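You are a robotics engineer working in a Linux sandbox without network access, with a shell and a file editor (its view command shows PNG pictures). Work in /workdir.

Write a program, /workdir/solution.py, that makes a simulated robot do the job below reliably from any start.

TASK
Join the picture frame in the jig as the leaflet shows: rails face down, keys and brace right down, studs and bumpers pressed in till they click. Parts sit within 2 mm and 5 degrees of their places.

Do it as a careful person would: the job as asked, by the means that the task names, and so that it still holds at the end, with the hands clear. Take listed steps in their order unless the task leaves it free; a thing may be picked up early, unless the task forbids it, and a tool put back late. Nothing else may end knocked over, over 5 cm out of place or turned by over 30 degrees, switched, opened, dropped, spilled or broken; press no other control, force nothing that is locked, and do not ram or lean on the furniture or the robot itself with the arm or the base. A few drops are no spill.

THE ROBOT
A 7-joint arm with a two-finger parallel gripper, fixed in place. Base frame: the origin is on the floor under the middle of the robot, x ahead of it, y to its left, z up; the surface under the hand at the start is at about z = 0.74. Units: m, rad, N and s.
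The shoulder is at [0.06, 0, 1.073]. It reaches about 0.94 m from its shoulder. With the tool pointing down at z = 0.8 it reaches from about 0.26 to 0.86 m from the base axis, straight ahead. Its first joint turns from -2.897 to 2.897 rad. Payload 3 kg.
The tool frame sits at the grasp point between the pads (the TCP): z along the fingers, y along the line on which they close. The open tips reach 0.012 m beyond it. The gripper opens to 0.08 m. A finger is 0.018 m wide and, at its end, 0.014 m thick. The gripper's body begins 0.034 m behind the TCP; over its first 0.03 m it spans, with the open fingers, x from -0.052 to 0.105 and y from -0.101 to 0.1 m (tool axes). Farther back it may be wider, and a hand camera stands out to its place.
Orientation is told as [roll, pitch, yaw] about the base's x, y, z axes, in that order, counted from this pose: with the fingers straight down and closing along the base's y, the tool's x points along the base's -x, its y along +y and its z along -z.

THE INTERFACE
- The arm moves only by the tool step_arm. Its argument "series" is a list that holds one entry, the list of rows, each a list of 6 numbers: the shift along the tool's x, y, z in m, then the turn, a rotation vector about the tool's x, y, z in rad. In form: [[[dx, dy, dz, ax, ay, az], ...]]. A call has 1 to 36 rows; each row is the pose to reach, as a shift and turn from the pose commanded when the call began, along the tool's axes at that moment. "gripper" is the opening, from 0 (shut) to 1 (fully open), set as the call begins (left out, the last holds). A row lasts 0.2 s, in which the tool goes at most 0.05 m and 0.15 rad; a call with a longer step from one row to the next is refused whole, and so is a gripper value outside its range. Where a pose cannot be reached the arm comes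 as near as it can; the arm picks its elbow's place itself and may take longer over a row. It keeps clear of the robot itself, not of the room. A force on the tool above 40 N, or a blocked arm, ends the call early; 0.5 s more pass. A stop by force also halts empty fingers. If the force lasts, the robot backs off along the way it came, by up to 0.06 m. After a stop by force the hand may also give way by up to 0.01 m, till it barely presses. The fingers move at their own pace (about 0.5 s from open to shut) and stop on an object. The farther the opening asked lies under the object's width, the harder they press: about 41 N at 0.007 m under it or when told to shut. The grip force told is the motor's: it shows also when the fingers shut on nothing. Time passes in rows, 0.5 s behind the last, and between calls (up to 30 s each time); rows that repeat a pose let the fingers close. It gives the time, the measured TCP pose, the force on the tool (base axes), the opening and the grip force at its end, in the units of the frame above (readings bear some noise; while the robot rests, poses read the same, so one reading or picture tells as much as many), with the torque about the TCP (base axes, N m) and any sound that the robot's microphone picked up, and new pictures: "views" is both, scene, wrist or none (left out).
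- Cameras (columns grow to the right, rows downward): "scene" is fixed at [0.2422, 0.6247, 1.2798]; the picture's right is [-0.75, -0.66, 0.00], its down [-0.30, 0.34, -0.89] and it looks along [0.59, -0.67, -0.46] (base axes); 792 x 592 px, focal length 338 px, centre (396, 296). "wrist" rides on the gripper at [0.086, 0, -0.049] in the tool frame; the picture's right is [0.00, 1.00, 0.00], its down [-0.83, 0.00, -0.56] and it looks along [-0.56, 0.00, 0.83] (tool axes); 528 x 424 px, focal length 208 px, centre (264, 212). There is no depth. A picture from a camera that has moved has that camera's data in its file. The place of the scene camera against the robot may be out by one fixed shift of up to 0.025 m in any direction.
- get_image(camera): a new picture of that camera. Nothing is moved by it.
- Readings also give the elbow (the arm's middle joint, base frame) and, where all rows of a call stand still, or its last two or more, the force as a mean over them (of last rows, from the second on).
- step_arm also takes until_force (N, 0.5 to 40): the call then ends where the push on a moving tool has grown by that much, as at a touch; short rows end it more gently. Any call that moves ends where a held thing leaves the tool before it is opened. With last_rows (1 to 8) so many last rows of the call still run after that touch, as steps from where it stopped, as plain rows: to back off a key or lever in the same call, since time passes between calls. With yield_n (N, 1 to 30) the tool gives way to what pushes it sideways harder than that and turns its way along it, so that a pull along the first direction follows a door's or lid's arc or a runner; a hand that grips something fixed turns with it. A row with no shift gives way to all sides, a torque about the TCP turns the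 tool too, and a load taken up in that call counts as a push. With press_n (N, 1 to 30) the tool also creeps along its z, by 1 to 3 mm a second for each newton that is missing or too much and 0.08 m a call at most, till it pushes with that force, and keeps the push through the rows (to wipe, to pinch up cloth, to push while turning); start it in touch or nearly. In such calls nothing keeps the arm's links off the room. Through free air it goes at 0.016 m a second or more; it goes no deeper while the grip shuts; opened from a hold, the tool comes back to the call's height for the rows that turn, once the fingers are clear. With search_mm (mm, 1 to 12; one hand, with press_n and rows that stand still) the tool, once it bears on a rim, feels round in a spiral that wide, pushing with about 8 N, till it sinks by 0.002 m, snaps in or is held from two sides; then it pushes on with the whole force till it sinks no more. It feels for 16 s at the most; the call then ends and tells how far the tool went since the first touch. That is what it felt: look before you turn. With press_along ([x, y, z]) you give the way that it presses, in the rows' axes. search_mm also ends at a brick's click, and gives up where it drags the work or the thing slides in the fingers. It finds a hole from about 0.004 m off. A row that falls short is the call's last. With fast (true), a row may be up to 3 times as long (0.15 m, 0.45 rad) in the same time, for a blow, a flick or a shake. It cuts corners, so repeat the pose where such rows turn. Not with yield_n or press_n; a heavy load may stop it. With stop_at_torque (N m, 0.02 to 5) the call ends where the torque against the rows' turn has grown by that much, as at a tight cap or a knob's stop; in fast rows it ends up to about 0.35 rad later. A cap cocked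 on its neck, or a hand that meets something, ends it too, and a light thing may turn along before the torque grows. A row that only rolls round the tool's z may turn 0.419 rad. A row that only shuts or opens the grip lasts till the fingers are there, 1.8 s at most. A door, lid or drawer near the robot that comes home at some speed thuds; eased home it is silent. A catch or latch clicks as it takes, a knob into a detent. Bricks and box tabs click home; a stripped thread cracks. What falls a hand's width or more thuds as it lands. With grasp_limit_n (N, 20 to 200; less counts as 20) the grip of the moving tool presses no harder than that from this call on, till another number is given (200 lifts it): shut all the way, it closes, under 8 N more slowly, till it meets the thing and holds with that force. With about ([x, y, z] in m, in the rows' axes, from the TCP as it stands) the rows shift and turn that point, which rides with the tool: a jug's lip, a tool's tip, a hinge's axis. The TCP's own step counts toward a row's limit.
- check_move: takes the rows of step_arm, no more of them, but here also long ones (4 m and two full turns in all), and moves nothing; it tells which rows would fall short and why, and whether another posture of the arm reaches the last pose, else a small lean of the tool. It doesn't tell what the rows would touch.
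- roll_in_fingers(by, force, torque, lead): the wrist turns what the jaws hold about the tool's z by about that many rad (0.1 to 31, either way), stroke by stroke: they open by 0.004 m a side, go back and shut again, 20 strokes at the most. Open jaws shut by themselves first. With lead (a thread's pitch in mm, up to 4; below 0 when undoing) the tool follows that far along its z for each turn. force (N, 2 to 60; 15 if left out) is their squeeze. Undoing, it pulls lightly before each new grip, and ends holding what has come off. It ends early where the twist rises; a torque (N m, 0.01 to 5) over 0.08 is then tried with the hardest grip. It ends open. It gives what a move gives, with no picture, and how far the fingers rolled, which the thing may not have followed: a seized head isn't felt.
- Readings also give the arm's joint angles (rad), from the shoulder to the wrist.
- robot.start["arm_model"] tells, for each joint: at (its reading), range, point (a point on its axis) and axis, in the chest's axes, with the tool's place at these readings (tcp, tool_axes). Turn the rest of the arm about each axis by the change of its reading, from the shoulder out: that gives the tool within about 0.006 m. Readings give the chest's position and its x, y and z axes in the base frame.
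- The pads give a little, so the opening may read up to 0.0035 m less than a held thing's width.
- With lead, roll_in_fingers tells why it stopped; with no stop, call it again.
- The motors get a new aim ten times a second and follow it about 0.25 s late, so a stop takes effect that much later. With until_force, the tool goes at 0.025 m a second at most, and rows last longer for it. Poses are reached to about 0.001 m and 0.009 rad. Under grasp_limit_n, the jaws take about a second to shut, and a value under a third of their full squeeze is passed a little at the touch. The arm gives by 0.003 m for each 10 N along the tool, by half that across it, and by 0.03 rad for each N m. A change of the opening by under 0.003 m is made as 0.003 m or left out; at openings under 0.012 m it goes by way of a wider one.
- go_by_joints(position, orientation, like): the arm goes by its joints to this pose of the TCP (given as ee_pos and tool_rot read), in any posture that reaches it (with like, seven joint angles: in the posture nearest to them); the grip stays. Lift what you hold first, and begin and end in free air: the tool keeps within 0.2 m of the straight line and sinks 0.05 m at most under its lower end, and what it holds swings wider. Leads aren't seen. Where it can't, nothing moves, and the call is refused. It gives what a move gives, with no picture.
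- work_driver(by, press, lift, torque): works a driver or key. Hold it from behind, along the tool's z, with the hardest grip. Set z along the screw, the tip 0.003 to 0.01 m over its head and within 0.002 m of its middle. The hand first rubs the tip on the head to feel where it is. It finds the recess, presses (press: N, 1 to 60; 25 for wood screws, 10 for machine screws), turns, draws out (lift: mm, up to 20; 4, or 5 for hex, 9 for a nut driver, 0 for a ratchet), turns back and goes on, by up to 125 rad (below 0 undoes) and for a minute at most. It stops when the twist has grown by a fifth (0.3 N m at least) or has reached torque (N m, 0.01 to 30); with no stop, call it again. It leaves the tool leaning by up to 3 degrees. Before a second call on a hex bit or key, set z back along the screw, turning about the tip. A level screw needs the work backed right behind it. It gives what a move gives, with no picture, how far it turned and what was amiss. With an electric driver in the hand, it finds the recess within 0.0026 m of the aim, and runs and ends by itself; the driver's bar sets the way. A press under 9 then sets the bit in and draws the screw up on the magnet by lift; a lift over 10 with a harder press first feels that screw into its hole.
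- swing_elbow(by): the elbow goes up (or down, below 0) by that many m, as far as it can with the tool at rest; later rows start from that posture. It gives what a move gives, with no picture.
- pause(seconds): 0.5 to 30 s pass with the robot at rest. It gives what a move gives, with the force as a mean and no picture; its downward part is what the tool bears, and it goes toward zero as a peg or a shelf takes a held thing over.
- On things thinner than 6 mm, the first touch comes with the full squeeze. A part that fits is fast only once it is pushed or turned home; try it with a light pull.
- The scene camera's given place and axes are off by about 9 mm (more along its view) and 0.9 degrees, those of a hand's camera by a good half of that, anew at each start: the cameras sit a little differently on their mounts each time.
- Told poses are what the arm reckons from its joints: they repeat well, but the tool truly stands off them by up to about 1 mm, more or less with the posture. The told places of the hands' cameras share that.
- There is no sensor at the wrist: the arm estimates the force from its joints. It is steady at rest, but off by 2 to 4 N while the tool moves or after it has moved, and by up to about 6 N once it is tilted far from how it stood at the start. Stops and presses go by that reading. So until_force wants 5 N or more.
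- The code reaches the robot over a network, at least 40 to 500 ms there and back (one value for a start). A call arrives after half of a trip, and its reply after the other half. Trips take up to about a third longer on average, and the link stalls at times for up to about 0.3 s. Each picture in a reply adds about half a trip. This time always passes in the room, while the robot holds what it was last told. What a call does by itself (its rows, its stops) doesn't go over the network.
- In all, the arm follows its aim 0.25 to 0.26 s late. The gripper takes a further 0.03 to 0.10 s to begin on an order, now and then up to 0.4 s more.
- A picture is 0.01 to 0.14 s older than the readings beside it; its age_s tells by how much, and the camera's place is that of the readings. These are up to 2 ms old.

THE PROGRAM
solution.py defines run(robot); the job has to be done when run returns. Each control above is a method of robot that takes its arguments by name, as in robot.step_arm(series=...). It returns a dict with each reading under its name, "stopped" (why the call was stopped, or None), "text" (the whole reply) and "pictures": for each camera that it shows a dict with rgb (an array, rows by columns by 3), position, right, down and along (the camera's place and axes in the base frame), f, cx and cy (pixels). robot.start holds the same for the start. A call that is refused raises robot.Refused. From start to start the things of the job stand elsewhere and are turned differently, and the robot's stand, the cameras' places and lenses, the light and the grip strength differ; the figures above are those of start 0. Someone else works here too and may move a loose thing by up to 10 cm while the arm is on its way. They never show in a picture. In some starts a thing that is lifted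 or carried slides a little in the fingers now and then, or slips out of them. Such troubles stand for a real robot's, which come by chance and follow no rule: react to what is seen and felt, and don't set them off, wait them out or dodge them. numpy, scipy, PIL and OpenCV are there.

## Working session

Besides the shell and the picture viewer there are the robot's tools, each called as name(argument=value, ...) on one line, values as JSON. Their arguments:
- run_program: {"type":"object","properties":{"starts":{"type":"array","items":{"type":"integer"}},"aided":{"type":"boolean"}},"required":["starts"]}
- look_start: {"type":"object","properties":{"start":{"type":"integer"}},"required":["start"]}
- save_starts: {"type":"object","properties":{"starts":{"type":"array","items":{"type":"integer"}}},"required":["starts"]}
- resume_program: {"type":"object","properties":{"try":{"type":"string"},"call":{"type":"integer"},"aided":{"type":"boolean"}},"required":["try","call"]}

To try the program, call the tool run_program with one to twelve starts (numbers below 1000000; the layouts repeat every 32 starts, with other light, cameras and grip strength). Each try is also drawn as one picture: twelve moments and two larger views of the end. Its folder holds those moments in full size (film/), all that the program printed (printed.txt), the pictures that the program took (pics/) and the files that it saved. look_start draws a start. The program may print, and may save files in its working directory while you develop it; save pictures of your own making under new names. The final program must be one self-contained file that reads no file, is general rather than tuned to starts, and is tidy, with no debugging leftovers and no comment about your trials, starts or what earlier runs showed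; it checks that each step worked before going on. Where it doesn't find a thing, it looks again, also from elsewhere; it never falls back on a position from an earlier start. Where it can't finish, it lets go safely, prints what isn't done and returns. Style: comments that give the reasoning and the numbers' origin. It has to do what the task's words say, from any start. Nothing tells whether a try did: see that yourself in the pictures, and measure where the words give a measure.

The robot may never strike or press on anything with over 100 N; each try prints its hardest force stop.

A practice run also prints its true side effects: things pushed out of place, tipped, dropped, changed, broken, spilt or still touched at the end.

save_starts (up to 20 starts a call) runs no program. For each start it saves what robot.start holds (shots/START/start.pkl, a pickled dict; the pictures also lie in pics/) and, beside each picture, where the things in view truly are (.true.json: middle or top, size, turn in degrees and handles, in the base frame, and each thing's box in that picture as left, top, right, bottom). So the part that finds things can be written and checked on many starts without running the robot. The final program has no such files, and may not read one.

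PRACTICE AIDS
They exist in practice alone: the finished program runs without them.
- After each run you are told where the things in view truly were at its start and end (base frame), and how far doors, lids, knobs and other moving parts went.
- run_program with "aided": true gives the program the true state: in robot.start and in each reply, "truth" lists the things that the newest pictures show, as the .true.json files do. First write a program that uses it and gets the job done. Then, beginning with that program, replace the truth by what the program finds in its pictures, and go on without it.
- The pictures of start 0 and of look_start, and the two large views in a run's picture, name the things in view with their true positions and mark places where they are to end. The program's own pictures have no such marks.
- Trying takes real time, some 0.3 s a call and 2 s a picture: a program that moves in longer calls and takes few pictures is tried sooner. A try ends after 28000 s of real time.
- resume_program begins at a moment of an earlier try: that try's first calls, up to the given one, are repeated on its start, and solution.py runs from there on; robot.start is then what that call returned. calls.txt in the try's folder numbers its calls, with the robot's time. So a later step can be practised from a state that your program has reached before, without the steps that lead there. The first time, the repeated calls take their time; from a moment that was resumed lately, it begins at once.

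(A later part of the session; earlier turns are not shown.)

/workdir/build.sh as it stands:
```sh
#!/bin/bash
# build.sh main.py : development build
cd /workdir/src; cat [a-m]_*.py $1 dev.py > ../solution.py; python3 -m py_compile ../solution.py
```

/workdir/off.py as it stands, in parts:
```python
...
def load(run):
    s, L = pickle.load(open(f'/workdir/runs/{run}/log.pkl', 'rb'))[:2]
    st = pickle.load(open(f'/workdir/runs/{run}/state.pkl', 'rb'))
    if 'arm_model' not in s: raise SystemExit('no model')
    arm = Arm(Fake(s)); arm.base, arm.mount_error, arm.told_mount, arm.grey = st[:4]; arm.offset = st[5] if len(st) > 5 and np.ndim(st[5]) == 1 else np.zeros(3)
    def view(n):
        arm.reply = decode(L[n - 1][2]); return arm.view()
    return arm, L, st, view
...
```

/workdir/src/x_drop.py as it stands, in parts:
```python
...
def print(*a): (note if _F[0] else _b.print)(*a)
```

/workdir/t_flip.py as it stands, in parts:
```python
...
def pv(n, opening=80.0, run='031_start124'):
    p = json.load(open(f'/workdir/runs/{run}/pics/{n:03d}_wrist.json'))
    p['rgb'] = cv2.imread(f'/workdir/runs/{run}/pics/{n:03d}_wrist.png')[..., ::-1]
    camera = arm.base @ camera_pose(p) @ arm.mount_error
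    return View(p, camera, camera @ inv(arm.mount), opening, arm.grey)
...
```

run_program(starts=[183,184,185,186,187,188,189,190,191,192,193,194])

```text
start 183: the program ran to its end; ended at 888 s after 434 calls; force stops 1, the hardest at 41 N; side effects: none; picture: runs/047_start183/film.png
truly, at the start (base frame, m): bottom rail middle [0.652, 0.411, 0.759], turned -13.0 degrees; plain rail middle [0.649, 0.295, 0.759], turned -10.0 degrees; short rail middle [0.715, 0.221, 0.759], turned 0.0 degrees; short rail middle [0.731, -0.234, 0.759], turned -9.0 degrees; dovetail key middle [0.66, -0.415, 0.768], turned -90.0 degrees; dovetail key middle [0.71, -0.415, 0.768], turned -90.0 degrees; pine brace middle [0.725, -0.315, 0.756], turned -90.0 degrees; hanging stud middle [0.493, -0.251, 0.748], turned -171.0 degrees; rubber bumper middle [0.471, 0.251, 0.75], turned -25.0 degrees; rubber bumper middle [0.528, 0.159, 0.759], turned 60.0 degrees; corner jig middle [0.655, -0.03, 0.759], turned -90.0 degrees; green work board middle [0.675, -0.03, 0.751], turned -90.0 degrees
truly, at the end (base frame, m): bottom rail middle [0.586, -0.029, 0.771], turned -90.0 degrees; plain rail middle [0.724, -0.029, 0.771], turned 90.0 degrees; short rail middle [0.655, 0.07, 0.771], turned 180.0 degrees; short rail middle [0.654, -0.128, 0.771], turned 0.0 degrees; dovetail key middle [0.586, -0.128, 0.775], turned -45.0 degrees; dovetail key middle [0.586, 0.07, 0.775], turned -137.0 degrees; dovetail key middle [0.723, -0.128, 0.775], turned 46.0 degrees; dovetail key middle [0.724, 0.069, 0.775], turned -45.0 degrees; pine brace middle [0.655, -0.029, 0.775], turned -90.0 degrees; hanging stud middle [0.655, 0.072, 0.786], turned 123.0 degrees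; rubber bumper middle [0.583, -0.091, 0.784], turned -70.0 degrees; hanging stud middle [0.654, -0.131, 0.786], turned -71.0 degrees; rubber bumper middle [0.583, 0.033, 0.784], turned 45.0 degrees; corner jig middle [0.655, -0.03, 0.759], turned -90.0 degrees; green work board middle [0.675, -0.03, 0.751], turned -90.0 degrees; joining leaflet middle [0.945, -0.03, 0.873], turned -90.0 degrees
Trying again: the part slipped out of the fingers.
Trying again: the part slipped out of the fingers.
Trying again: the key did not find its way in.
Trying again: the key does not sit right.
Trying again: the key does not sit right.
Trying again: there is no room or reach for taking the key.
Trying again: there is a key in that place already.

start 184: the program ran to its end; ended at 634 s after 301 calls; force stops 0; side effects: none; picture: runs/047_start184/film.png
truly, at the start (base frame, m): bottom rail middle [0.658, 0.404, 0.759], turned 148.0 degrees; plain rail middle [0.675, 0.296, 0.759], turned 0.0 degrees; short rail middle [0.715, 0.221, 0.759], turned 0.0 degrees; short rail middle [0.725, -0.224, 0.759], turned 0.0 degrees; dovetail key middle [0.56, -0.415, 0.768], turned -90.0 degrees; dovetail key middle [0.61, -0.415, 0.768], turned -90.0 degrees; dovetail key middle [0.66, -0.415, 0.768], turned -90.0 degrees; dovetail key middle [0.71, -0.415, 0.768], turned -90.0 degrees; pine brace middle [0.799, -0.319, 0.756], turned -53.0 degrees; hanging stud middle [0.534, -0.266, 0.757], turned 106.0 degrees; rubber bumper middle [0.537, 0.276, 0.759], turned -165.0 degrees; hanging stud middle [0.572, -0.326, 0.757], turned -56.0 degrees; rubber bumper middle [0.572, 0.136, 0.759], turned 175.0 degrees; corner jig middle [0.655, -0.03, 0.759],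 turned -90.0 degrees; green work board middle [0.675, -0.03, 0.751], turned -90.0 degrees
truly, at the end (base frame, m): bottom rail middle [0.586, -0.03, 0.771], turned -90.0 degrees; plain rail middle [0.724, -0.03, 0.771], turned 90.0 degrees; short rail middle [0.655, 0.069, 0.771], turned 180.0 degrees; short rail middle [0.655, -0.129, 0.771], turned 0.0 degrees; dovetail key middle [0.586, -0.129, 0.775], turned -45.0 degrees; dovetail key middle [0.586, 0.069, 0.775], turned -137.0 degrees; dovetail key middle [0.724, 0.069, 0.775], turned -45.0 degrees; dovetail key middle [0.724, -0.129, 0.775], turned -137.0 degrees; pine brace middle [0.655, -0.03, 0.775], turned 90.0 degrees; hanging stud middle [0.655, 0.072, 0.786], turned 69.0 degrees; rubber bumper middle [0.583, -0.092, 0.784], turned 104.0 degrees; hanging stud middle [0.655, -0.131, 0.786], turned -53.0 degrees; rubber bumper middle [0.584, 0.032, 0.784], turned 131.0 degrees; corner jig middle [0.655, -0.03, 0.759], turned -90.0 degrees; green work board middle [0.675, -0.03, 0.751], turned -90.0 degrees; joining leaflet middle [0.945, -0.03, 0.873], turned -90.0 degrees

start 185: the program ran to its end; ended at 821 s after 356 calls; force stops 1, the hardest at 40 N; side effects: none; picture: runs/047_start185/film.png
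truly, at the start (base frame, m): bottom rail middle [0.675, 0.371, 0.759], turned 0.0 degrees; plain rail middle [0.675, 0.296, 0.759], turned 0.0 degrees; short rail middle [0.715, 0.221, 0.759], turned 0.0 degrees; short rail middle [0.725, -0.224, 0.759], turned 0.0 degrees; dovetail key middle [0.56, -0.415, 0.768], turned -90.0 degrees; dovetail key middle [0.61, -0.415, 0.768], turned -90.0 degrees; dovetail key middle [0.66, -0.415, 0.768], turned -90.0 degrees; dovetail key middle [0.71, -0.415, 0.768], turned -90.0 degrees; pine brace middle [0.725, -0.315, 0.756], turned -90.0 degrees; hanging stud middle [0.527, -0.198, 0.757], turned 179.0 degrees; rubber bumper middle [0.511, 0.262, 0.759], turned -157.0 degrees; hanging stud middle [0.458, -0.29, 0.748], turned 114.0 degrees; rubber bumper middle [0.506, 0.111, 0.75], turned 92.0 degrees; corner jig middle [0.655, -0.03, 0.759], turned -90.0 degrees; green work board middle [0.675, -0.03, 0.751], turned -90.0 degrees
truly, at the end (base frame, m): bottom rail middle [0.586, -0.03, 0.771], turned -90.0 degrees; plain rail middle [0.724, -0.03, 0.771], turned 90.0 degrees; short rail middle [0.655, 0.069, 0.771], turned 180.0 degrees; short rail middle [0.655, -0.129, 0.771], turned 0.0 degrees; dovetail key middle [0.586, -0.129, 0.775], turned -46.0 degrees; dovetail key middle [0.586, 0.069, 0.775], turned -137.0 degrees; dovetail key middle [0.724, 0.069, 0.775], turned -44.0 degrees; dovetail key middle [0.724, -0.129, 0.775], turned -135.0 degrees; pine brace middle [0.655, -0.03, 0.775], turned -90.0 degrees; hanging stud middle [0.655, -0.132, 0.786], turned -51.0 degrees; rubber bumper middle [0.584, -0.092, 0.784], turned 155.0 degrees; hanging stud middle [0.655, 0.071, 0.786], turned -34.0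 degrees; rubber bumper middle [0.584, 0.032, 0.784], turned 78.0 degrees; corner jig middle [0.655, -0.03, 0.759], turned -90.0 degrees; green work board middle [0.675, -0.03, 0.751], turned -90.0 degrees; joining leaflet middle [0.947, -0.055, 0.873], turned -89.0 degrees
Trying again: the part slipped out of the fingers.
Trying again: the key is not where it was.
Trying again: the part slipped out of the fingers.

start 186: the program ran to its end; ended at 612 s after 308 calls; force stops 0; side effects: none; picture: runs/047_start186/film.png
truly, at the start (base frame, m): bottom rail middle [0.343, 0.701, 0.759], turned -132.0 degrees; plain rail middle [0.374, 0.651, 0.759], turned 45.0 degrees; short rail middle [0.455, 0.626, 0.759], turned 45.0 degrees; short rail middle [0.777, 0.319, 0.759], turned 45.0 degrees; dovetail key middle [0.795, 0.067, 0.768], turned -45.0 degrees; dovetail key middle [0.831, 0.103, 0.768], turned -45.0 degrees; dovetail key middle [0.866, 0.138, 0.768], turned -45.0 degrees; dovetail key middle [0.902, 0.173, 0.768], turned -45.0 degrees; pine brace middle [0.841, 0.255, 0.756], turned -45.0 degrees; hanging stud middle [0.524, 0.22, 0.748], turned -18.0 degrees; rubber bumper middle [0.279, 0.522, 0.759], turned -72.0 degrees; hanging stud middle [0.66, 0.113, 0.748], turned -148.0 degrees; rubber bumper middle [0.322, 0.489, 0.759], turned 118.0 degrees; corner jig middle [0.59, 0.407, 0.759], turned -45.0 degrees; green work board middle [0.605, 0.421, 0.751], turned -45.0 degrees
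truly, at the end (base frame, m): bottom rail middle [0.542, 0.358, 0.771], turned -45.0 degrees; plain rail middle [0.64, 0.456, 0.771], turned 135.0 degrees; short rail middle [0.521, 0.477, 0.771], turned -135.0 degrees; short rail middle [0.661, 0.337, 0.771], turned 45.0 degrees; dovetail key middle [0.612, 0.288, 0.775], turned 0.0 degrees; dovetail key middle [0.472, 0.428, 0.775], turned -91.0 degrees; dovetail key middle [0.57, 0.525, 0.775], turned 0.0 degrees; dovetail key middle [0.71, 0.386, 0.775], turned -92.0 degrees; pine brace middle [0.591, 0.407, 0.775], turned 135.0 degrees; hanging stud middle [0.519, 0.479, 0.786], turned 131.0 degrees; rubber bumper middle [0.584, 0.313, 0.784], turned -104.0 degrees; hanging stud middle [0.663, 0.335, 0.786], turned -35.0 degrees; rubber bumper middle [0.496, 0.4, 0.784], turned 119.0 degrees; corner jig middle [0.591, 0.407, 0.759], turned -45.0 degrees; green work board middle [0.605, 0.421, 0.751], turned -45.0 degrees; joining leaflet middle [0.795, 0.611, 0.873], turned -45.0 degrees

start 187: the program ran to its end; ended at 668 s after 315 calls; force stops 0; side effects: none; picture: runs/047_start187/film.png
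truly, at the start (base frame, m): bottom rail middle [0.689, 0.324, 0.759], turned -168.0 degrees; plain rail middle [0.675, 0.246, 0.759], turned 0.0 degrees; short rail middle [0.715, 0.171, 0.759], turned 0.0 degrees; short rail middle [0.725, -0.274, 0.759], turned 0.0 degrees; dovetail key middle [0.56, -0.465, 0.768], turned -90.0 degrees; dovetail key middle [0.61, -0.465, 0.768], turned -90.0 degrees; dovetail key middle [0.66, -0.465, 0.768], turned -90.0 degrees; dovetail key middle [0.71, -0.465, 0.768], turned -90.0 degrees; pine brace middle [0.783, -0.396, 0.756], turned 157.0 degrees; hanging stud middle [0.534, -0.339, 0.757], turned 8.0 degrees; rubber bumper middle [0.48, 0.187, 0.75], turned -135.0 degrees; hanging stud middle [0.54, -0.375, 0.757], turned 125.0 degrees; rubber bumper middle [0.494, 0.093, 0.75], turned 23.0 degrees; corner jig middle [0.655, -0.08, 0.759], turned -90.0 degrees; green work board middle [0.675, -0.08, 0.751], turned -90.0 degrees
truly, at the end (base frame, m): bottom rail middle [0.586, -0.079, 0.771], turned -90.0 degrees; plain rail middle [0.725, -0.08, 0.771], turned 90.0 degrees; short rail middle [0.655, 0.019, 0.771], turned 180.0 degrees; short rail middle [0.655, -0.179, 0.771], turned 0.0 degrees; dovetail key middle [0.586, 0.019, 0.775], turned -137.0 degrees; dovetail key middle [0.586, -0.179, 0.775], turned -46.0 degrees; dovetail key middle [0.724, 0.019, 0.775], turned -45.0 degrees; dovetail key middle [0.724, -0.179, 0.775], turned 46.0 degrees; pine brace middle [0.655, -0.08, 0.775], turned 90.0 degrees; hanging stud middle [0.655, 0.022, 0.786], turned 49.0 degrees; rubber bumper middle [0.584, -0.141, 0.784], turned -179.0 degrees; hanging stud middle [0.655, -0.182, 0.786], turned -66.0 degrees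; rubber bumper middle [0.583, -0.017, 0.784], turned 9.0 degrees; corner jig middle [0.655, -0.08, 0.759], turned -90.0 degrees; green work board middle [0.675, -0.08, 0.751], turned -90.0 degrees; joining leaflet middle [0.945, -0.08, 0.873], turned -90.0 degrees

start 188: the program ran to its end; ended at 722 s after 308 calls; force stops 0; side effects: none; picture: runs/047_start188/film.png
truly, at the start (base frame, m): bottom rail middle [0.185, 0.784, 0.758], turned 22.0 degrees; plain rail middle [0.303, 0.722, 0.759], turned 45.0 degrees; short rail middle [0.423, 0.708, 0.759], turned 80.0 degrees; short rail middle [0.706, 0.39, 0.759], turned 45.0 degrees; dovetail key middle [0.725, 0.138, 0.768], turned -45.0 degrees; dovetail key middle [0.76, 0.173, 0.768], turned -45.0 degrees; dovetail key middle [0.795, 0.209, 0.768], turned -45.0 degrees; dovetail key middle [0.831, 0.244, 0.768], turned -45.0 degrees; pine brace middle [0.771, 0.325, 0.756], turned -45.0 degrees; rubber bumper middle [0.219, 0.553, 0.75], turned -60.0 degrees; hanging stud middle [0.64, 0.104, 0.748], turned 60.0 degrees; rubber bumper middle [0.242, 0.515, 0.75], turned 174.0 degrees
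truly, at the end (base frame, m): bottom rail middle [0.472, 0.429, 0.771], turned -45.0 degrees; plain rail middle [0.569, 0.527, 0.771], turned 135.0 degrees; short rail middle [0.45, 0.548, 0.771], turned -135.0 degrees; short rail middle [0.59, 0.407, 0.771], turned 45.0 degrees; dovetail key middle [0.542, 0.359, 0.775], turned 0.0 degrees; dovetail key middle [0.401, 0.499, 0.775], turned -90.0 degrees; dovetail key middle [0.499, 0.596, 0.775], turned 3.0 degrees; dovetail key middle [0.639, 0.456, 0.775], turned -89.0 degrees; pine brace middle [0.52, 0.478, 0.775], turned -45.0 degrees; hanging stud middle [0.448, 0.549, 0.786], turned 127.0 degrees; rubber bumper middle [0.514, 0.383, 0.784], turned -90.0 degrees; hanging stud middle [0.592, 0.406, 0.786], turned 22.0 degrees; rubber bumper middle [0.426, 0.471, 0.784], turned 160.0 degrees; corner jig middle [0.52, 0.477, 0.759], turned -45.0 degrees; green work board middle [0.534, 0.491, 0.751], turned -45.0 degrees; joining leaflet middle [0.715, 0.694, 0.873], turned -45.0 degrees
Trying again: the plain rail is not where it was.

start 189: the program ran to its end; ended at 866 s after 408 calls; force stops 0; side effects: none; picture: runs/047_start189/film.png
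truly, at the start (base frame, m): bottom rail middle [0.675, 0.271, 0.759], turned 0.0 degrees; plain rail middle [0.675, 0.196, 0.759], turned 0.0 degrees; short rail middle [0.715, 0.121, 0.759], turned 0.0 degrees; short rail middle [0.725, -0.324, 0.759], turned 0.0 degrees; dovetail key middle [0.56, -0.515, 0.768], turned -90.0 degrees; dovetail key middle [0.61, -0.515, 0.768], turned -90.0 degrees; dovetail key middle [0.66, -0.515, 0.768], turned -90.0 degrees; dovetail key middle [0.71, -0.515, 0.768], turned -90.0 degrees; pine brace middle [0.766, -0.43, 0.756], turned 131.0 degrees; hanging stud middle [0.535, -0.392, 0.757], turned -139.0 degrees; rubber bumper middle [0.532, 0.149, 0.759], turned 58.0 degrees; hanging stud middle [0.55, -0.464, 0.757], turned -61.0 degrees; rubber bumper middle [0.5, 0.079, 0.75], turned 104.0 degrees; corner jig middle [0.655, -0.13, 0.759], turned -90.0 degrees; green work board middle [0.675, -0.13, 0.751], turned -90.0 degrees
truly, at the end (base frame, m): bottom rail middle [0.587, -0.13, 0.771], turned -90.0 degrees; plain rail middle [0.724, -0.13, 0.771], turned 90.0 degrees; short rail middle [0.655, -0.031, 0.771], turned -180.0 degrees; short rail middle [0.656, -0.23, 0.771], turned 0.0 degrees; dovetail key middle [0.587, -0.23, 0.775], turned -45.0 degrees; dovetail key middle [0.586, -0.031, 0.775], turned -134.0 degrees; dovetail key middle [0.724, -0.031, 0.775], turned -45.0 degrees; dovetail key middle [0.725, -0.229, 0.775], turned 47.0 degrees; pine brace middle [0.655, -0.13, 0.775], turned 90.0 degrees; hanging stud middle [0.655, -0.028, 0.786], turned -4.0 degrees; rubber bumper middle [0.584, -0.192, 0.784], turned 60.0 degrees; hanging stud middle [0.656, -0.232, 0.786], turned -96.0 degrees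; rubber bumper middle [0.584, -0.068, 0.784], turned 89.0 degrees; corner jig middle [0.655, -0.13, 0.759], turned -90.0 degrees; green work board middle [0.675, -0.13, 0.751], turned -90.0 degrees; joining leaflet middle [0.952, -0.141, 0.873], turned -90.0 degrees
Trying again: the part slipped out of the fingers.
Trying again: the part slipped out of the fingers.
Trying again: the stud does not sit right.

start 190: the program ran to its end; ended at 632 s after 312 calls; force stops 0; side effects: none; picture: runs/047_start190/film.png
truly, at the start (base frame, m): bottom rail middle [0.582, 0.404, 0.759], turned -29.0 degrees; plain rail middle [0.625, 0.296, 0.759], turned 0.0 degrees; short rail middle [0.677, 0.199, 0.759], turned 172.0 degrees; short rail middle [0.675, -0.224, 0.759], turned 0.0 degrees; dovetail key middle [0.51, -0.415, 0.768], turned -90.0 degrees; dovetail key middle [0.56, -0.415, 0.768], turned -90.0 degrees; dovetail key middle [0.61, -0.415, 0.768], turned -90.0 degrees; dovetail key middle [0.66, -0.415, 0.768], turned -90.0 degrees; pine brace middle [0.679, -0.332, 0.756], turned 94.0 degrees; hanging stud middle [0.438, -0.196, 0.748], turned 94.0 degrees; rubber bumper middle [0.515, 0.235, 0.764], turned -90.0 degrees; hanging stud middle [0.419, -0.331, 0.748], turned -62.0 degrees; rubber bumper middle [0.428, 0.144, 0.75], turned -48.0 degrees
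truly, at the end (base frame, m): bottom rail middle [0.536, -0.029, 0.771], turned -90.0 degrees; plain rail middle [0.674, -0.03, 0.771], turned 90.0 degrees; short rail middle [0.605, 0.069, 0.771], turned 180.0 degrees; short rail middle [0.605, -0.129, 0.771], turned 0.0 degrees; dovetail key middle [0.536, -0.129, 0.775], turned -45.0 degrees; dovetail key middle [0.536, 0.07, 0.775], turned -135.0 degrees; dovetail key middle [0.674, 0.069, 0.775], turned -42.0 degrees; dovetail key middle [0.674, -0.129, 0.775], turned -137.0 degrees; pine brace middle [0.605, -0.029, 0.775], turned 90.0 degrees; hanging stud middle [0.605, 0.072, 0.786], turned -38.0 degrees; rubber bumper middle [0.534, -0.091, 0.784], turned -135.0 degrees; hanging stud middle [0.605, -0.131, 0.786], turned -52.0 degrees; rubber bumper middle [0.534, 0.033, 0.784], turned -78.0 degrees; corner jig middle [0.605, -0.03, 0.759], turned -90.0 degrees; green work board middle [0.625, -0.03, 0.751], turned -90.0 degrees; joining leaflet middle [0.895, -0.03, 0.873], turned -90.0 degrees

start 191: the program ran to its end; ended at 627 s after 306 calls; force stops 0; side effects: none; picture: runs/047_start191/film.png
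truly, at the start (base frame, m): bottom rail middle [0.625, 0.571, 0.759], turned 0.0 degrees; plain rail middle [0.625, 0.496, 0.759], turned 0.0 degrees; short rail middle [0.695, 0.418, 0.759], turned 165.0 degrees; short rail middle [0.675, -0.024, 0.759], turned 0.0 degrees; dovetail key middle [0.51, -0.215, 0.768], turned -90.0 degrees; dovetail key middle [0.56, -0.215, 0.768], turned -90.0 degrees; dovetail key middle [0.61, -0.215, 0.768], turned -90.0 degrees; dovetail key middle [0.66, -0.215, 0.768], turned -90.0 degrees; pine brace middle [0.741, -0.164, 0.756], turned 31.0 degrees; hanging stud middle [0.489, -0.016, 0.757], turned 64.0 degrees; rubber bumper middle [0.515, 0.435, 0.764], turned -90.0 degrees; hanging stud middle [0.536, -0.172, 0.757], turned -90.0 degrees; rubber bumper middle [0.514, 0.356, 0.759], turned -19.0 degrees; corner jig middle [0.605, 0.17, 0.759], turned -90.0 degrees; green work board middle [0.625, 0.17, 0.751], turned -90.0 degrees
truly, at the end (base frame, m): bottom rail middle [0.537, 0.171, 0.771], turned -90.0 degrees; plain rail middle [0.675, 0.17, 0.771], turned 90.0 degrees; short rail middle [0.606, 0.269, 0.771], turned 180.0 degrees; short rail middle [0.605, 0.071, 0.771], turned 0.0 degrees; dovetail key middle [0.537, 0.071, 0.775], turned -46.0 degrees; dovetail key middle [0.537, 0.269, 0.775], turned 44.0 degrees; dovetail key middle [0.675, 0.269, 0.775], turned -45.0 degrees; dovetail key middle [0.675, 0.071, 0.775], turned -136.0 degrees; pine brace middle [0.606, 0.17, 0.775], turned 90.0 degrees; hanging stud middle [0.606, 0.272, 0.786], turned 69.0 degrees; rubber bumper middle [0.534, 0.109, 0.784], turned -120.0 degrees; hanging stud middle [0.605, 0.069, 0.786], turned -49.0 degrees;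 rubber bumper middle [0.534, 0.233, 0.784], turned 11.0 degrees; corner jig middle [0.605, 0.17, 0.759], turned -90.0 degrees; green work board middle [0.625, 0.17, 0.751], turned -90.0 degrees; joining leaflet middle [0.895, 0.17, 0.873], turned -90.0 degrees

start 192: the program ran to its end; ended at 704 s after 313 calls; force stops 0; side effects: none; picture: runs/047_start192/film.png
truly, at the start (base frame, m): bottom rail middle [0.699, 0.373, 0.759], turned 166.0 degrees; plain rail middle [0.675, 0.296, 0.759], turned 0.0 degrees; short rail middle [0.737, 0.232, 0.759], turned 167.0 degrees; short rail middle [0.725, -0.224, 0.759], turned 0.0 degrees; dovetail key middle [0.56, -0.415, 0.768], turned -90.0 degrees; dovetail key middle [0.61, -0.415, 0.768], turned -90.0 degrees; dovetail key middle [0.66, -0.415, 0.768], turned -90.0 degrees; dovetail key middle [0.71, -0.415, 0.768], turned -90.0 degrees; pine brace middle [0.757, -0.314, 0.756], turned -109.0 degrees; hanging stud middle [0.485, -0.264, 0.748], turned -115.0 degrees; rubber bumper middle [0.511, 0.253, 0.759], turned -38.0 degrees; hanging stud middle [0.586, -0.345, 0.757], turned 119.0 degrees; rubber bumper middle [0.493, 0.129, 0.75], turned -118.0 degrees; corner jig middle [0.655, -0.03, 0.759], turned -90.0 degrees; green work board middle [0.675, -0.03, 0.751], turned -90.0 degrees
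truly, at the end (base frame, m): bottom rail middle [0.587, -0.03, 0.771], turned -90.0 degrees; plain rail middle [0.725, -0.03, 0.771], turned 90.0 degrees; short rail middle [0.655, 0.069, 0.771], turned 180.0 degrees; short rail middle [0.656, -0.129, 0.771], turned 0.0 degrees; dovetail key middle [0.587, -0.129, 0.775], turned -44.0 degrees; dovetail key middle [0.586, 0.069, 0.775], turned -134.0 degrees; dovetail key middle [0.725, 0.069, 0.775], turned -45.0 degrees; dovetail key middle [0.725, -0.129, 0.775], turned -135.0 degrees; pine brace middle [0.655, -0.03, 0.775], turned -90.0 degrees; hanging stud middle [0.655, 0.072, 0.786], turned 69.0 degrees; rubber bumper middle [0.584, -0.092, 0.784], turned -81.0 degrees; hanging stud middle [0.656, -0.132, 0.786], turned -80.0 degrees; rubber bumper middle [0.584, 0.032, 0.784], turned -134.0 degrees; corner jig middle [0.655, -0.03, 0.759], turned -90.0 degrees; green work board middle [0.675, -0.03, 0.751], turned -90.0 degrees; joining leaflet middle [0.945, -0.03, 0.873], turned -90.0 degrees
Trying again: the part slipped out of the fingers.

start 193: the program ran to its end; ended at 678 s after 319 calls; force stops 0; side effects: none; picture: runs/047_start193/film.png
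truly, at the start (base frame, m): bottom rail middle [0.182, 0.814, 0.759], turned 56.0 degrees; plain rail middle [0.268, 0.757, 0.759], turned 45.0 degrees; short rail middle [0.349, 0.733, 0.759], turned 45.0 degrees; short rail middle [0.671, 0.425, 0.759], turned 45.0 degrees; dovetail key middle [0.689, 0.174, 0.768], turned -45.0 degrees; dovetail key middle [0.725, 0.209, 0.768], turned -45.0 degrees; dovetail key middle [0.76, 0.244, 0.768], turned -45.0 degrees; dovetail key middle [0.795, 0.28, 0.768], turned -45.0 degrees; pine brace middle [0.735, 0.361, 0.756], turned -45.0 degrees; hanging stud middle [0.494, 0.312, 0.757], turned -77.0 degrees; rubber bumper middle [0.149, 0.603, 0.75], turned 73.0 degrees; hanging stud middle [0.603, 0.197, 0.757], turned 103.0 degrees
truly, at the end (base frame, m): bottom rail middle [0.436, 0.464, 0.771], turned -45.0 degrees; plain rail middle [0.534, 0.562, 0.771], turned 135.0 degrees; short rail middle [0.414, 0.584, 0.771], turned -135.0 degrees; short rail middle [0.555, 0.443, 0.771], turned 45.0 degrees; dovetail key middle [0.506, 0.394, 0.775], turned 0.0 degrees; dovetail key middle [0.366, 0.534, 0.775], turned -90.0 degrees; dovetail key middle [0.463, 0.632, 0.775], turned -3.0 degrees; dovetail key middle [0.604, 0.491, 0.775], turned -92.0 degrees; pine brace middle [0.485, 0.513, 0.775], turned -45.0 degrees; hanging stud middle [0.413, 0.585, 0.786], turned 141.0 degrees; rubber bumper middle [0.478, 0.419, 0.784], turned 30.0 degrees; hanging stud middle [0.556, 0.441, 0.786], turned -58.0 degrees; rubber bumper middle [0.39, 0.506, 0.784], turned 143.0 degrees; corner jig middle [0.484, 0.513, 0.759], turned -45.0 degrees; green work board middle [0.498, 0.527, 0.751], turned -45.0 degrees; joining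 leaflet middle [0.689, 0.718, 0.873], turned -45.0 degrees
Trying again: the part slipped out of the fingers.

start 194: the program ran to its end; ended at 623 s after 313 calls; force stops 1, the hardest at 40 N; side effects: none; picture: runs/047_start194/film.png
truly, at the start (base frame, m): bottom rail middle [0.675, 0.371, 0.759], turned 0.0 degrees; plain rail middle [0.673, 0.323, 0.759], turned 0.0 degrees; short rail middle [0.715, 0.221, 0.759], turned 0.0 degrees; short rail middle [0.725, -0.224, 0.759], turned 0.0 degrees; dovetail key middle [0.56, -0.415, 0.768], turned -90.0 degrees; dovetail key middle [0.61, -0.415, 0.768], turned -90.0 degrees; dovetail key middle [0.66, -0.415, 0.768], turned -90.0 degrees; dovetail key middle [0.71, -0.415, 0.768], turned -90.0 degrees; pine brace middle [0.814, -0.361, 0.756], turned -51.0 degrees; hanging stud middle [0.564, -0.209, 0.757], turned 41.0 degrees; rubber bumper middle [0.463, 0.22, 0.75], turned 169.0 degrees; hanging stud middle [0.565, -0.29, 0.766], turned -90.0 degrees; rubber bumper middle [0.465, 0.141, 0.75], turned 154.0 degrees
truly, at the end (base frame, m): bottom rail middle [0.586, -0.03, 0.771], turned -90.0 degrees; plain rail middle [0.724, -0.03, 0.771], turned 90.0 degrees; short rail middle [0.655, 0.069, 0.771], turned 180.0 degrees; short rail middle [0.655, -0.129, 0.771], turned 0.0 degrees; dovetail key middle [0.586, -0.129, 0.775], turned -45.0 degrees; dovetail key middle [0.586, 0.069, 0.775], turned -136.0 degrees; dovetail key middle [0.725, 0.069, 0.775], turned -44.0 degrees; dovetail key middle [0.724, -0.128, 0.775], turned -135.0 degrees; pine brace middle [0.655, -0.03, 0.775], turned -90.0 degrees; hanging stud middle [0.655, 0.072, 0.786], turned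 68.0 degrees; rubber bumper middle [0.583, -0.092, 0.784], turned 121.0 degrees; hanging stud middle [0.655, -0.131, 0.786], turned -75.0 degrees; rubber bumper middle [0.583, 0.032, 0.784], turned 138.0 degrees; corner jig middle [0.655, -0.03, 0.759], turned -90.0 degrees; green work board middle [0.675, -0.03, 0.751], turned -90.0 degrees; joining leaflet middle [0.946, -0.026, 0.873], turned -90.0 degrees
```

```bash
cd /workdir && python3 - <<'E'
import pickle,glob,os
for f in sorted(glob.glob('runs/0[34]*/log.pkl')):
    try: s,L=pickle.load(open(f,'rb'))
    except Exception as e: continue
    for i,(n,k,d) in enumerate(L):
        if d.get('stopped') and 'passed its limit' in d['stopped']:
            print(f.split('/')[1], i+1, {a:b for a,b in k.items() if a not in('series','press_along','views')}, len(k['series'][0]), d['stopped'][:16], d['grip_width'], d['ee_pos'][2])
E
sed -n '/^#260 /,/^#270 /p' runs/041_start164/notes.txt | cut -c1-200
```

```text
030_start120 414 {'press_n': 6, 'until_force': 15} 10 stopped in row 6 0.0 0.7894
036_start152 275 {'gripper': 0.0} 4 stopped in row 1 0.0144 0.7759
038_start158 212 {'gripper': 1.0} 8 stopped in row 7 0.08 0.8495
038_start158 213 {'gripper': 1.0} 6 stopped in row 5 0.08 0.8478
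038_start158 216 {'gripper': 1.0} 11 stopped in row 1 0.08 0.8505
038_start158 217 {'gripper': 1.0} 6 stopped in row 5 0.08 0.8518
038_start158 218 {'gripper': 1.0} 6 stopped in row 5 0.08 0.8503
038_start158 219 {'gripper': 1.0} 6 stopped in row 5 0.08 0.8508
038_start158 222 {'gripper': 1.0} 11 stopped in row 1 0.08 0.8511
038_start158 223 {'gripper': 1.0} 6 stopped in row 5 0.08 0.8495
038_start158 224 {'gripper': 1.0} 6 stopped in row 5 0.08 0.8496
038_start158 225 {'gripper': 1.0} 6 stopped in row 5 0.08 0.8491
038_start158 228 {'gripper': 1.0} 11 stopped in row 1 0.08 0.8497
038_start158 229 {'gripper': 1.0} 6 stopped in row 5 0.08 0.849
038_start158 230 {'gripper': 1.0} 6 stopped in row 5 0.0797 0.8506
041_start164 267 {'press_n': 24} 10 stopped in row 5 0.0 0.8109
#260   run 2 [108.51   0.75  60.71] -> [108.57   0.59  60.55] [-1.40 -0.50 0.00] 14.50 {}  []
#260   hover 0 0.18
#261   run 7 [108.51   0.75  54.21] -> [108.29   0.17  58.35] [-1.20 -1.00 0.20] 14.50 {'until_force': 7} stopped in row 7: the force on the tool changed by []
#262   run 3 [108.29   0.17  58.35] -> [104.62   0.19  52.54] [0.70 -0.80 -1.50] 14.50 {'press_n': 8, 'search_mm': 3} stopped in row 3: it sank and bears again, or is h [('the tool went since the firs
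#262 searched -1.66 [-3.89 -0.56] stopped in row 3: it sank and bears agai
#262 left stud -1.66 [-2.06  0.57] []
#263   run 4 [104.62   0.19  52.54] -> [104.55   0.26  52.54] [0.50 -0.80 -1.60] 20.50 {'gripper': 0.25625}  []
#264   run 3 [104.55   0.26  77.54] -> [103.88  -0.26  77.64] [0.80 -0.30 -1.80] 20.50 {}  []
#265   run 18 [101.5   0.   76. ] -> [101.98   0.39  75.54] [-1.70 -0.20 -1.90] 0.00 {'gripper': 0.0}  []
#266   run 12 [101.5   0.   58. ] -> [102.2    0.9   67.04] [-0.70 0.30 0.90] 0.00 {'until_force': 6} stopped in row 10: the force on the tool changed b []
#266 touch 6.04
#267   run 10 [102.2    0.9   67.04] -> [102.49   0.05  61.54] [-0.90 0.70 0.10] 0.00 {'press_n': 24} stopped in row 5: the force on the tool passed its [('heard', 'snap')]
#267 pressed 24 0.54 [-0.90 0.70 0.10] True
#268   run 6 [102.49   0.05  91.54] -> [104.14  -0.55  91.24] [-1.00 -0.30 -1.10] 0.00 {}  []
#269   run 5 [97.54 72.89 87.04] -> [97.14 72.32 86.01] [-0.70 -1.40 -1.50] 79.80 {'gripper': 1.0}  []
#269   jig [ 1.23 -0.17] -0.50 1.00 20
#269   fit stu 0.81 1.0,
#269 SEATED stud [ 1.41 -0.24 -0.14] [ 0.01 -0.02 -0.  ] 0.81
#269 checkpoint
#269 hold bumper direct [0. 0. 3.] yaw 1.59 tilt 0.00 open 31.98 cost 0.84
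#270   run 10 [-140.13  -62.51   68.87] -> [-139.93  -62.46   69.94] [0.10 0.80 0.30] 79.80 {'gripper': 1.0}  []
```

```bash
cd /workdir && ls runs/047_start183/pics | grep wrist.png | tr '\n' ' ' | sed 's/_wrist.png//g'; python3 - <<'E'
import cv2,glob,numpy as np
f=sorted(glob.glob('/workdir/runs/047_start183/pics/*wrist.png'))[36:106]
ims=[]
for x in f:
    im=cv2.resize(cv2.imread(x),(176,141),interpolation=cv2.INTER_AREA); cv2.putText(im,x[-13:-10],(2,12),0,0.45,(255,255,0),1); ims.append(im)
cv2.imwrite('/tmp/m.png',np.vstack([np.hstack(ims[i:i+10]) for i in range(0,70,10)]))
E
```

```text
000 001 002 004 005 006 008 009 011 012 018 019 021 022 024 025 026 028 034 036 050 051 053 059 060 073 076 077 083 086 097 099 100 106 107 120 121 122 128 129 140 141 143 148 149 164 165 166 171 173 175 176 177 178 190 192 197 198 202 203 205 206 207 208 213 214 225 232 233 239 240 253 254 260 261 263 264 265 266 267 268 269 270 284 285 291 292 302 306 307 308 313 314 328 329 330 331 332 338 339 353 354 355 367 368 373 374 389 390 391 404 405 410 412 427 428 429 434 436 450 451 452 457 458 470 484 485 
```

View /tmp/m.png

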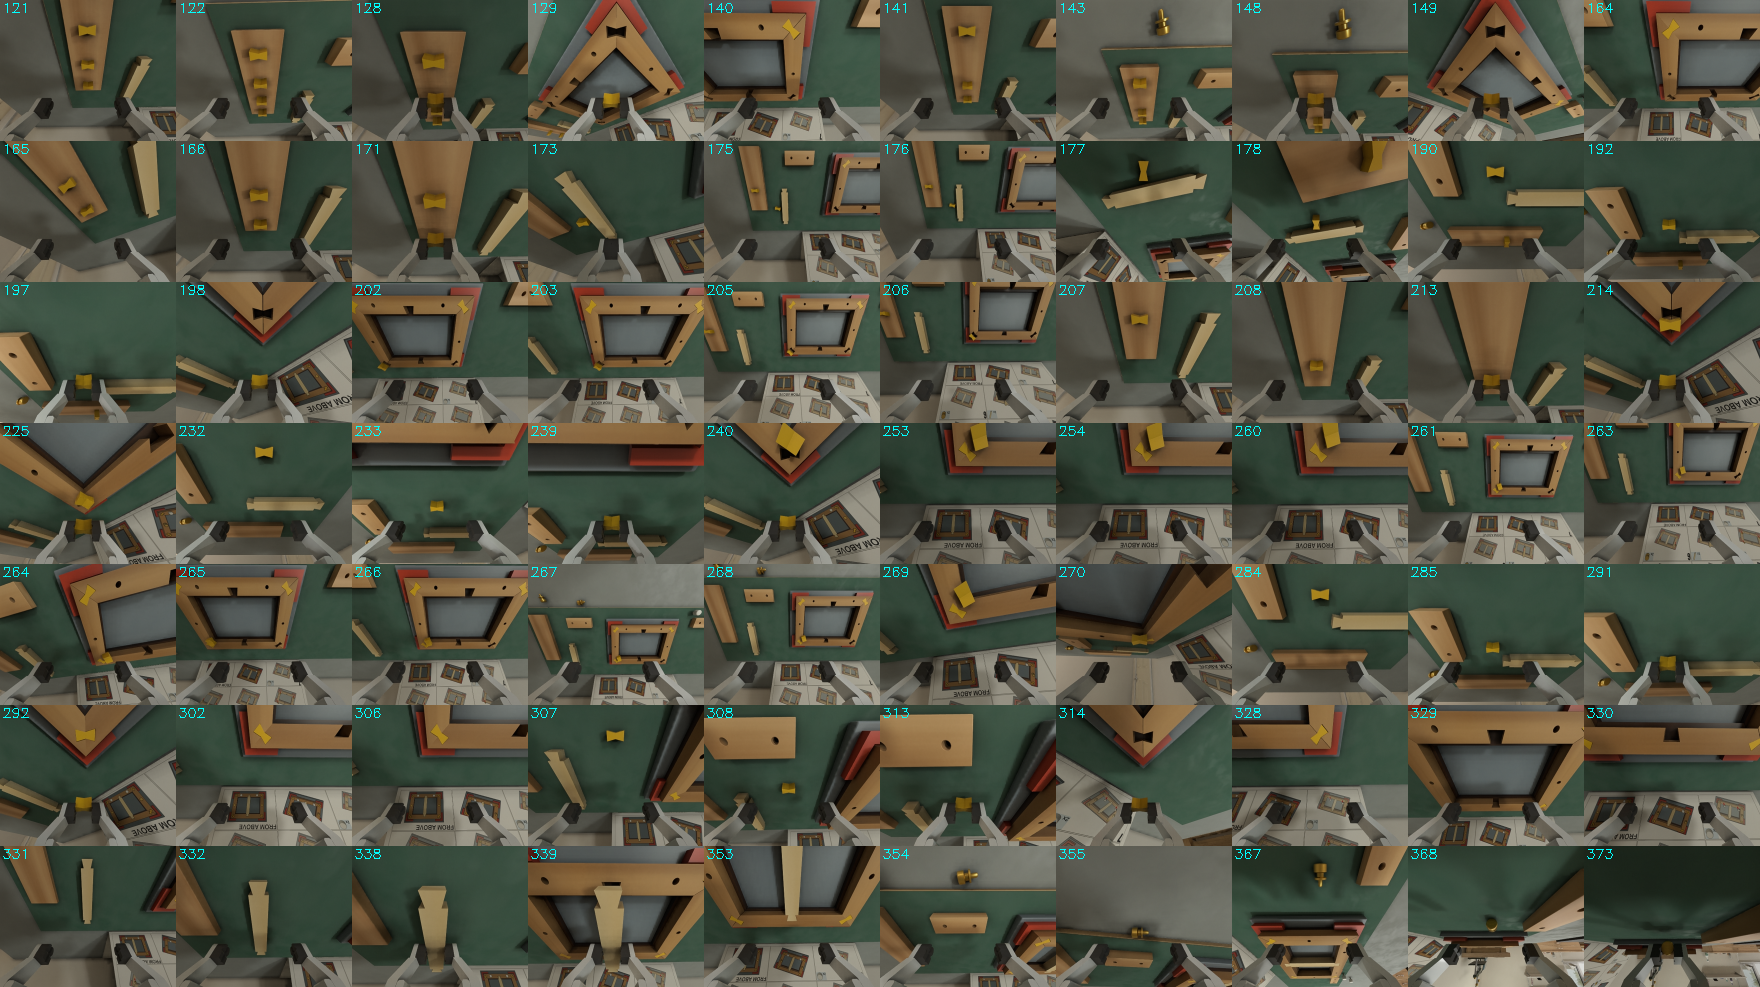

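```bash
cd /workdir && cp solution.py solution_final_v3.py && ./build.sh && cat src/x_drop.py && sed -n '/^def find_small/,/^def [a-z_]*(/p' src/e_find.py
```

```text
import random as _rnd
_R = _rnd.Random()
DROP = {'bottom rail': 0.15, 'plain rail': 0.15, 'short rail': 0.3, 'key': 0.3, 'brace': 0.5, 'stud': 0.25, 'bumper': 0.3}
UPTO = 13
_arm_run = Arm.run
def _dr(self, poses, opening=None, look=False, **options):
    name = self.load and next(n for n, s in SHAPES.items() if s is self.load[0])
    if name and len(poses) > 4 and apart(poses[0], poses[-1]) > 30 and not options and _R.random() < DROP.get(name, 0):
        k = _R.randrange(1 if name != 'short rail' else len(poses) // 3, len(poses) - 2)
        _arm_run(self, poses[:k])
        if self.stopped: return
        _arm_run(self, poses[k:k + 1], self.opening + 12)
        note('DROPPED', name, self.tool[:3, 3], np.degrees(yaw_of(self.tool)))
        _arm_run(self, [raised(self.tool, 25)]); _arm_run(self, [self.tool] * 2, 0)
        self.reply = dict(self.reply, stopped='the held thing left the tool')
        T = raised(self.tool, -25) @ self.load[1]
        return
    _arm_run(self, poses, opening, look, **options)
Arm.run = _dr
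_seats = all_seats
def all_seats(): return _seats()[:UPTO]
_find = Job.find
def _f(self, seat):
    lost = self.lost_at is not None
    try: return _find(self, seat)
    finally:
        if lost:
            for t in self.arm.reply.get('truth', []):
                if t.get('tilt') and any(w in t['name'] for w in ('rail', 'brace')): note('TRUTH', t['name'], apply(self.arm.base, 1e3 * np.array(t['centre'])), 'tilt', t['tilt'])
Job.find = _f
TRIES = 14

import builtins as _b
def print(*a): (note if _F[0] else _b.print)(*a)
def find_small(views, wanted, known, phantoms, lenient):
    """The same for keys, studs and bumpers, but not where two `phantoms` have been."""
    wanted, found, relief = list(wanted), [], Relief(known)
    # The least score for each kind.  Glinting brass shows no clean edges from afar.  Bright edges
    # look half like a bumper, up to 0.65, so clear bumpers are looked for before doubtful ones.
    rounds = ({"key": 0.45, "stud": 0.1}, {"bumper": 0.7}, {"bumper": 0.4 if lenient else 0.6})
    # Rails have spots of their own, so only a part that is nowhere else is looked for on them.
    for kind, on_rails in itertools.product(rounds, (False, True)):
        if not (names := [name for name in kind if name in wanted]):
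            continue
        images = [view.bright_spots() if "bumper" in kind else view.colour("yellow") for view in views]
        spots = seen_from_above(views, images, 12, 2.0, cover(known + found, kind if on_rails else PARTS))[0]
        # Keeps blobs of about a part's size.
        spots = cv2.GaussianBlur(spots, (0, 0), 2.5)
        spots -= cv2.GaussianBlur(spots, (0, 0), 8)
        parts = [locate_small(names, x, y, nearest_views(views, x, y, 2), relief, 9)
                 for x, y, _, _ in peaks(spots, 2.0, 0.25 if on_rails else 0.08, 20, 10)]
        for part in sorted(parts, key=lambda part: -part.score):
            if sum(overlap(part, other) for other in phantoms) > 1:
                continue
            # Keys are matt and fit well, so a yellow thing that fits badly is a stud.
            if part.name == "key" and (part.score < 0.5 or "key" not in wanted) and "stud" in wanted:
                T = resting("stud", *part.middle[:2], relief.height(part.middle), 0, LYING)
                part = Part("stud", T, min(part.score, 0.2))
            if part.name in wanted and part.score > kind[part.name]:
                note("found", part.name, part.middle, np.degrees(heading(part.pose)), "up %.2f" % part.pose[2, 2], part.score, True)  #D
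                wanted.remove(part.name)
                found.append(part)
    return found
```

run_program(starts=[183], aided=true)

```text
start 183: the program ran to its end; ended at 620 s after 306 calls; force stops 0; side effects: none; picture: runs/048_start183/film.png
truly, at the start (base frame, m): bottom rail middle [0.652, 0.411, 0.759], turned -13.0 degrees; plain rail middle [0.649, 0.295, 0.759], turned -10.0 degrees; short rail middle [0.715, 0.221, 0.759], turned 0.0 degrees; short rail middle [0.731, -0.234, 0.759], turned -9.0 degrees; dovetail key middle [0.66, -0.415, 0.768], turned -90.0 degrees; dovetail key middle [0.71, -0.415, 0.768], turned -90.0 degrees; pine brace middle [0.725, -0.315, 0.756], turned -90.0 degrees; hanging stud middle [0.493, -0.251, 0.748], turned -171.0 degrees; rubber bumper middle [0.471, 0.251, 0.75], turned -25.0 degrees; rubber bumper middle [0.528, 0.159, 0.759], turned 60.0 degrees; corner jig middle [0.655, -0.03, 0.759], turned -90.0 degrees; green work board middle [0.675, -0.03, 0.751], turned -90.0 degrees
truly, at the end (base frame, m): bottom rail middle [0.587, -0.03, 0.771], turned -90.0 degrees; plain rail middle [0.725, -0.029, 0.771], turned 90.0 degrees; short rail middle [0.656, 0.069, 0.771], turned 180.0 degrees; short rail middle [0.656, -0.128, 0.771], turned 0.0 degrees; dovetail key middle [0.586, -0.128, 0.775], turned -43.0 degrees; dovetail key middle [0.587, 0.07, 0.775], turned -136.0 degrees; dovetail key middle [0.725, 0.069, 0.775], turned -45.0 degrees; dovetail key middle [0.725, -0.129, 0.775], turned -135.0 degrees; pine brace middle [0.655, -0.029, 0.775], turned -90.0 degrees; hanging stud middle [0.656, 0.072, 0.786], turned 124.0 degrees; rubber bumper middle [0.584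, -0.092, 0.784], turned -69.0 degrees; hanging stud middle [0.656, -0.131, 0.786], turned -53.0 degrees; rubber bumper middle [0.584, 0.032, 0.784], turned 44.0 degrees; corner jig middle [0.655, -0.03, 0.759], turned -90.0 degrees; green work board middle [0.675, -0.03, 0.751], turned -90.0 degrees; joining leaflet middle [0.945, -0.03, 0.873], turned -90.0 degrees
```

```bash
cd /workdir && python3 - <<'E'
import glob,re
for f in sorted(glob.glob('runs/0[2-4]*/notes.txt')):
    t=open(f).read()
    if 'DROPPED' in t: continue
    L=t.splitlines(); name=None
    for i,l in enumerate(L):
        m=re.match(r'#\d+ hold (\w+ ?\w*?) (in)?direct',l)
        if m: name=m.group(1)+(' ind' if m.group(2) else '')
        if 'MISHAP the part slipped' in l:
            p=next(x for x in L[i::-1] if '   run ' in x)
            m=re.search(r'run (\d+) \[(.*?)\] -> \[(.*?)\]',p)
            print(f.split('/')[1],name,m.group(1),[round(float(x)) for x in m.group(2).split()],[round(float(x)) for x in m.group(3).split()])
E
```

```text
020_start49 stud 19 [-180, -23, 67] [184, -123, 54]
021_start35 bottom rail 16 [-21, -72, 61] [-269, -26, 55]
025_start100 brace 24 [95, 47, 65] [244, 89, 61]
027_start111 stud 14 [-141, 69, 62] [101, -40, 68]
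034_start134 bottom rail 23 [-20, -72, 61] [-402, 36, 64]
034_start134 stud ind 20 [208, -20, 29] [204, -75, 47]
034_start142 bumper 15 [63, 11, 67] [-174, -136, 74]
034_start143 key 17 [-159, 125, 71] [149, 58, 58]
034_start144 key 12 [42, -17, 67] [306, -78, 53]
034_start144 stud 29 [47, -1, 65] [232, 23, 53]
036_start146 bottom rail 16 [20, -72, 61] [-192, -4, 56]
036_start153 plain rail 16 [-20, 72, 61] [-23, 71, 62]
036_start153 plain rail 7 [-19, 72, 62] [-20, 72, 62]
036_start156 short rail 24 [-101, 20, 61] [-178, 59, 64]
039_start158 key 10 [-149, 124, 72] [-182, 97, 58]
039_start158 bumper 13 [66, 3, 72] [-162, -61, 63]
```

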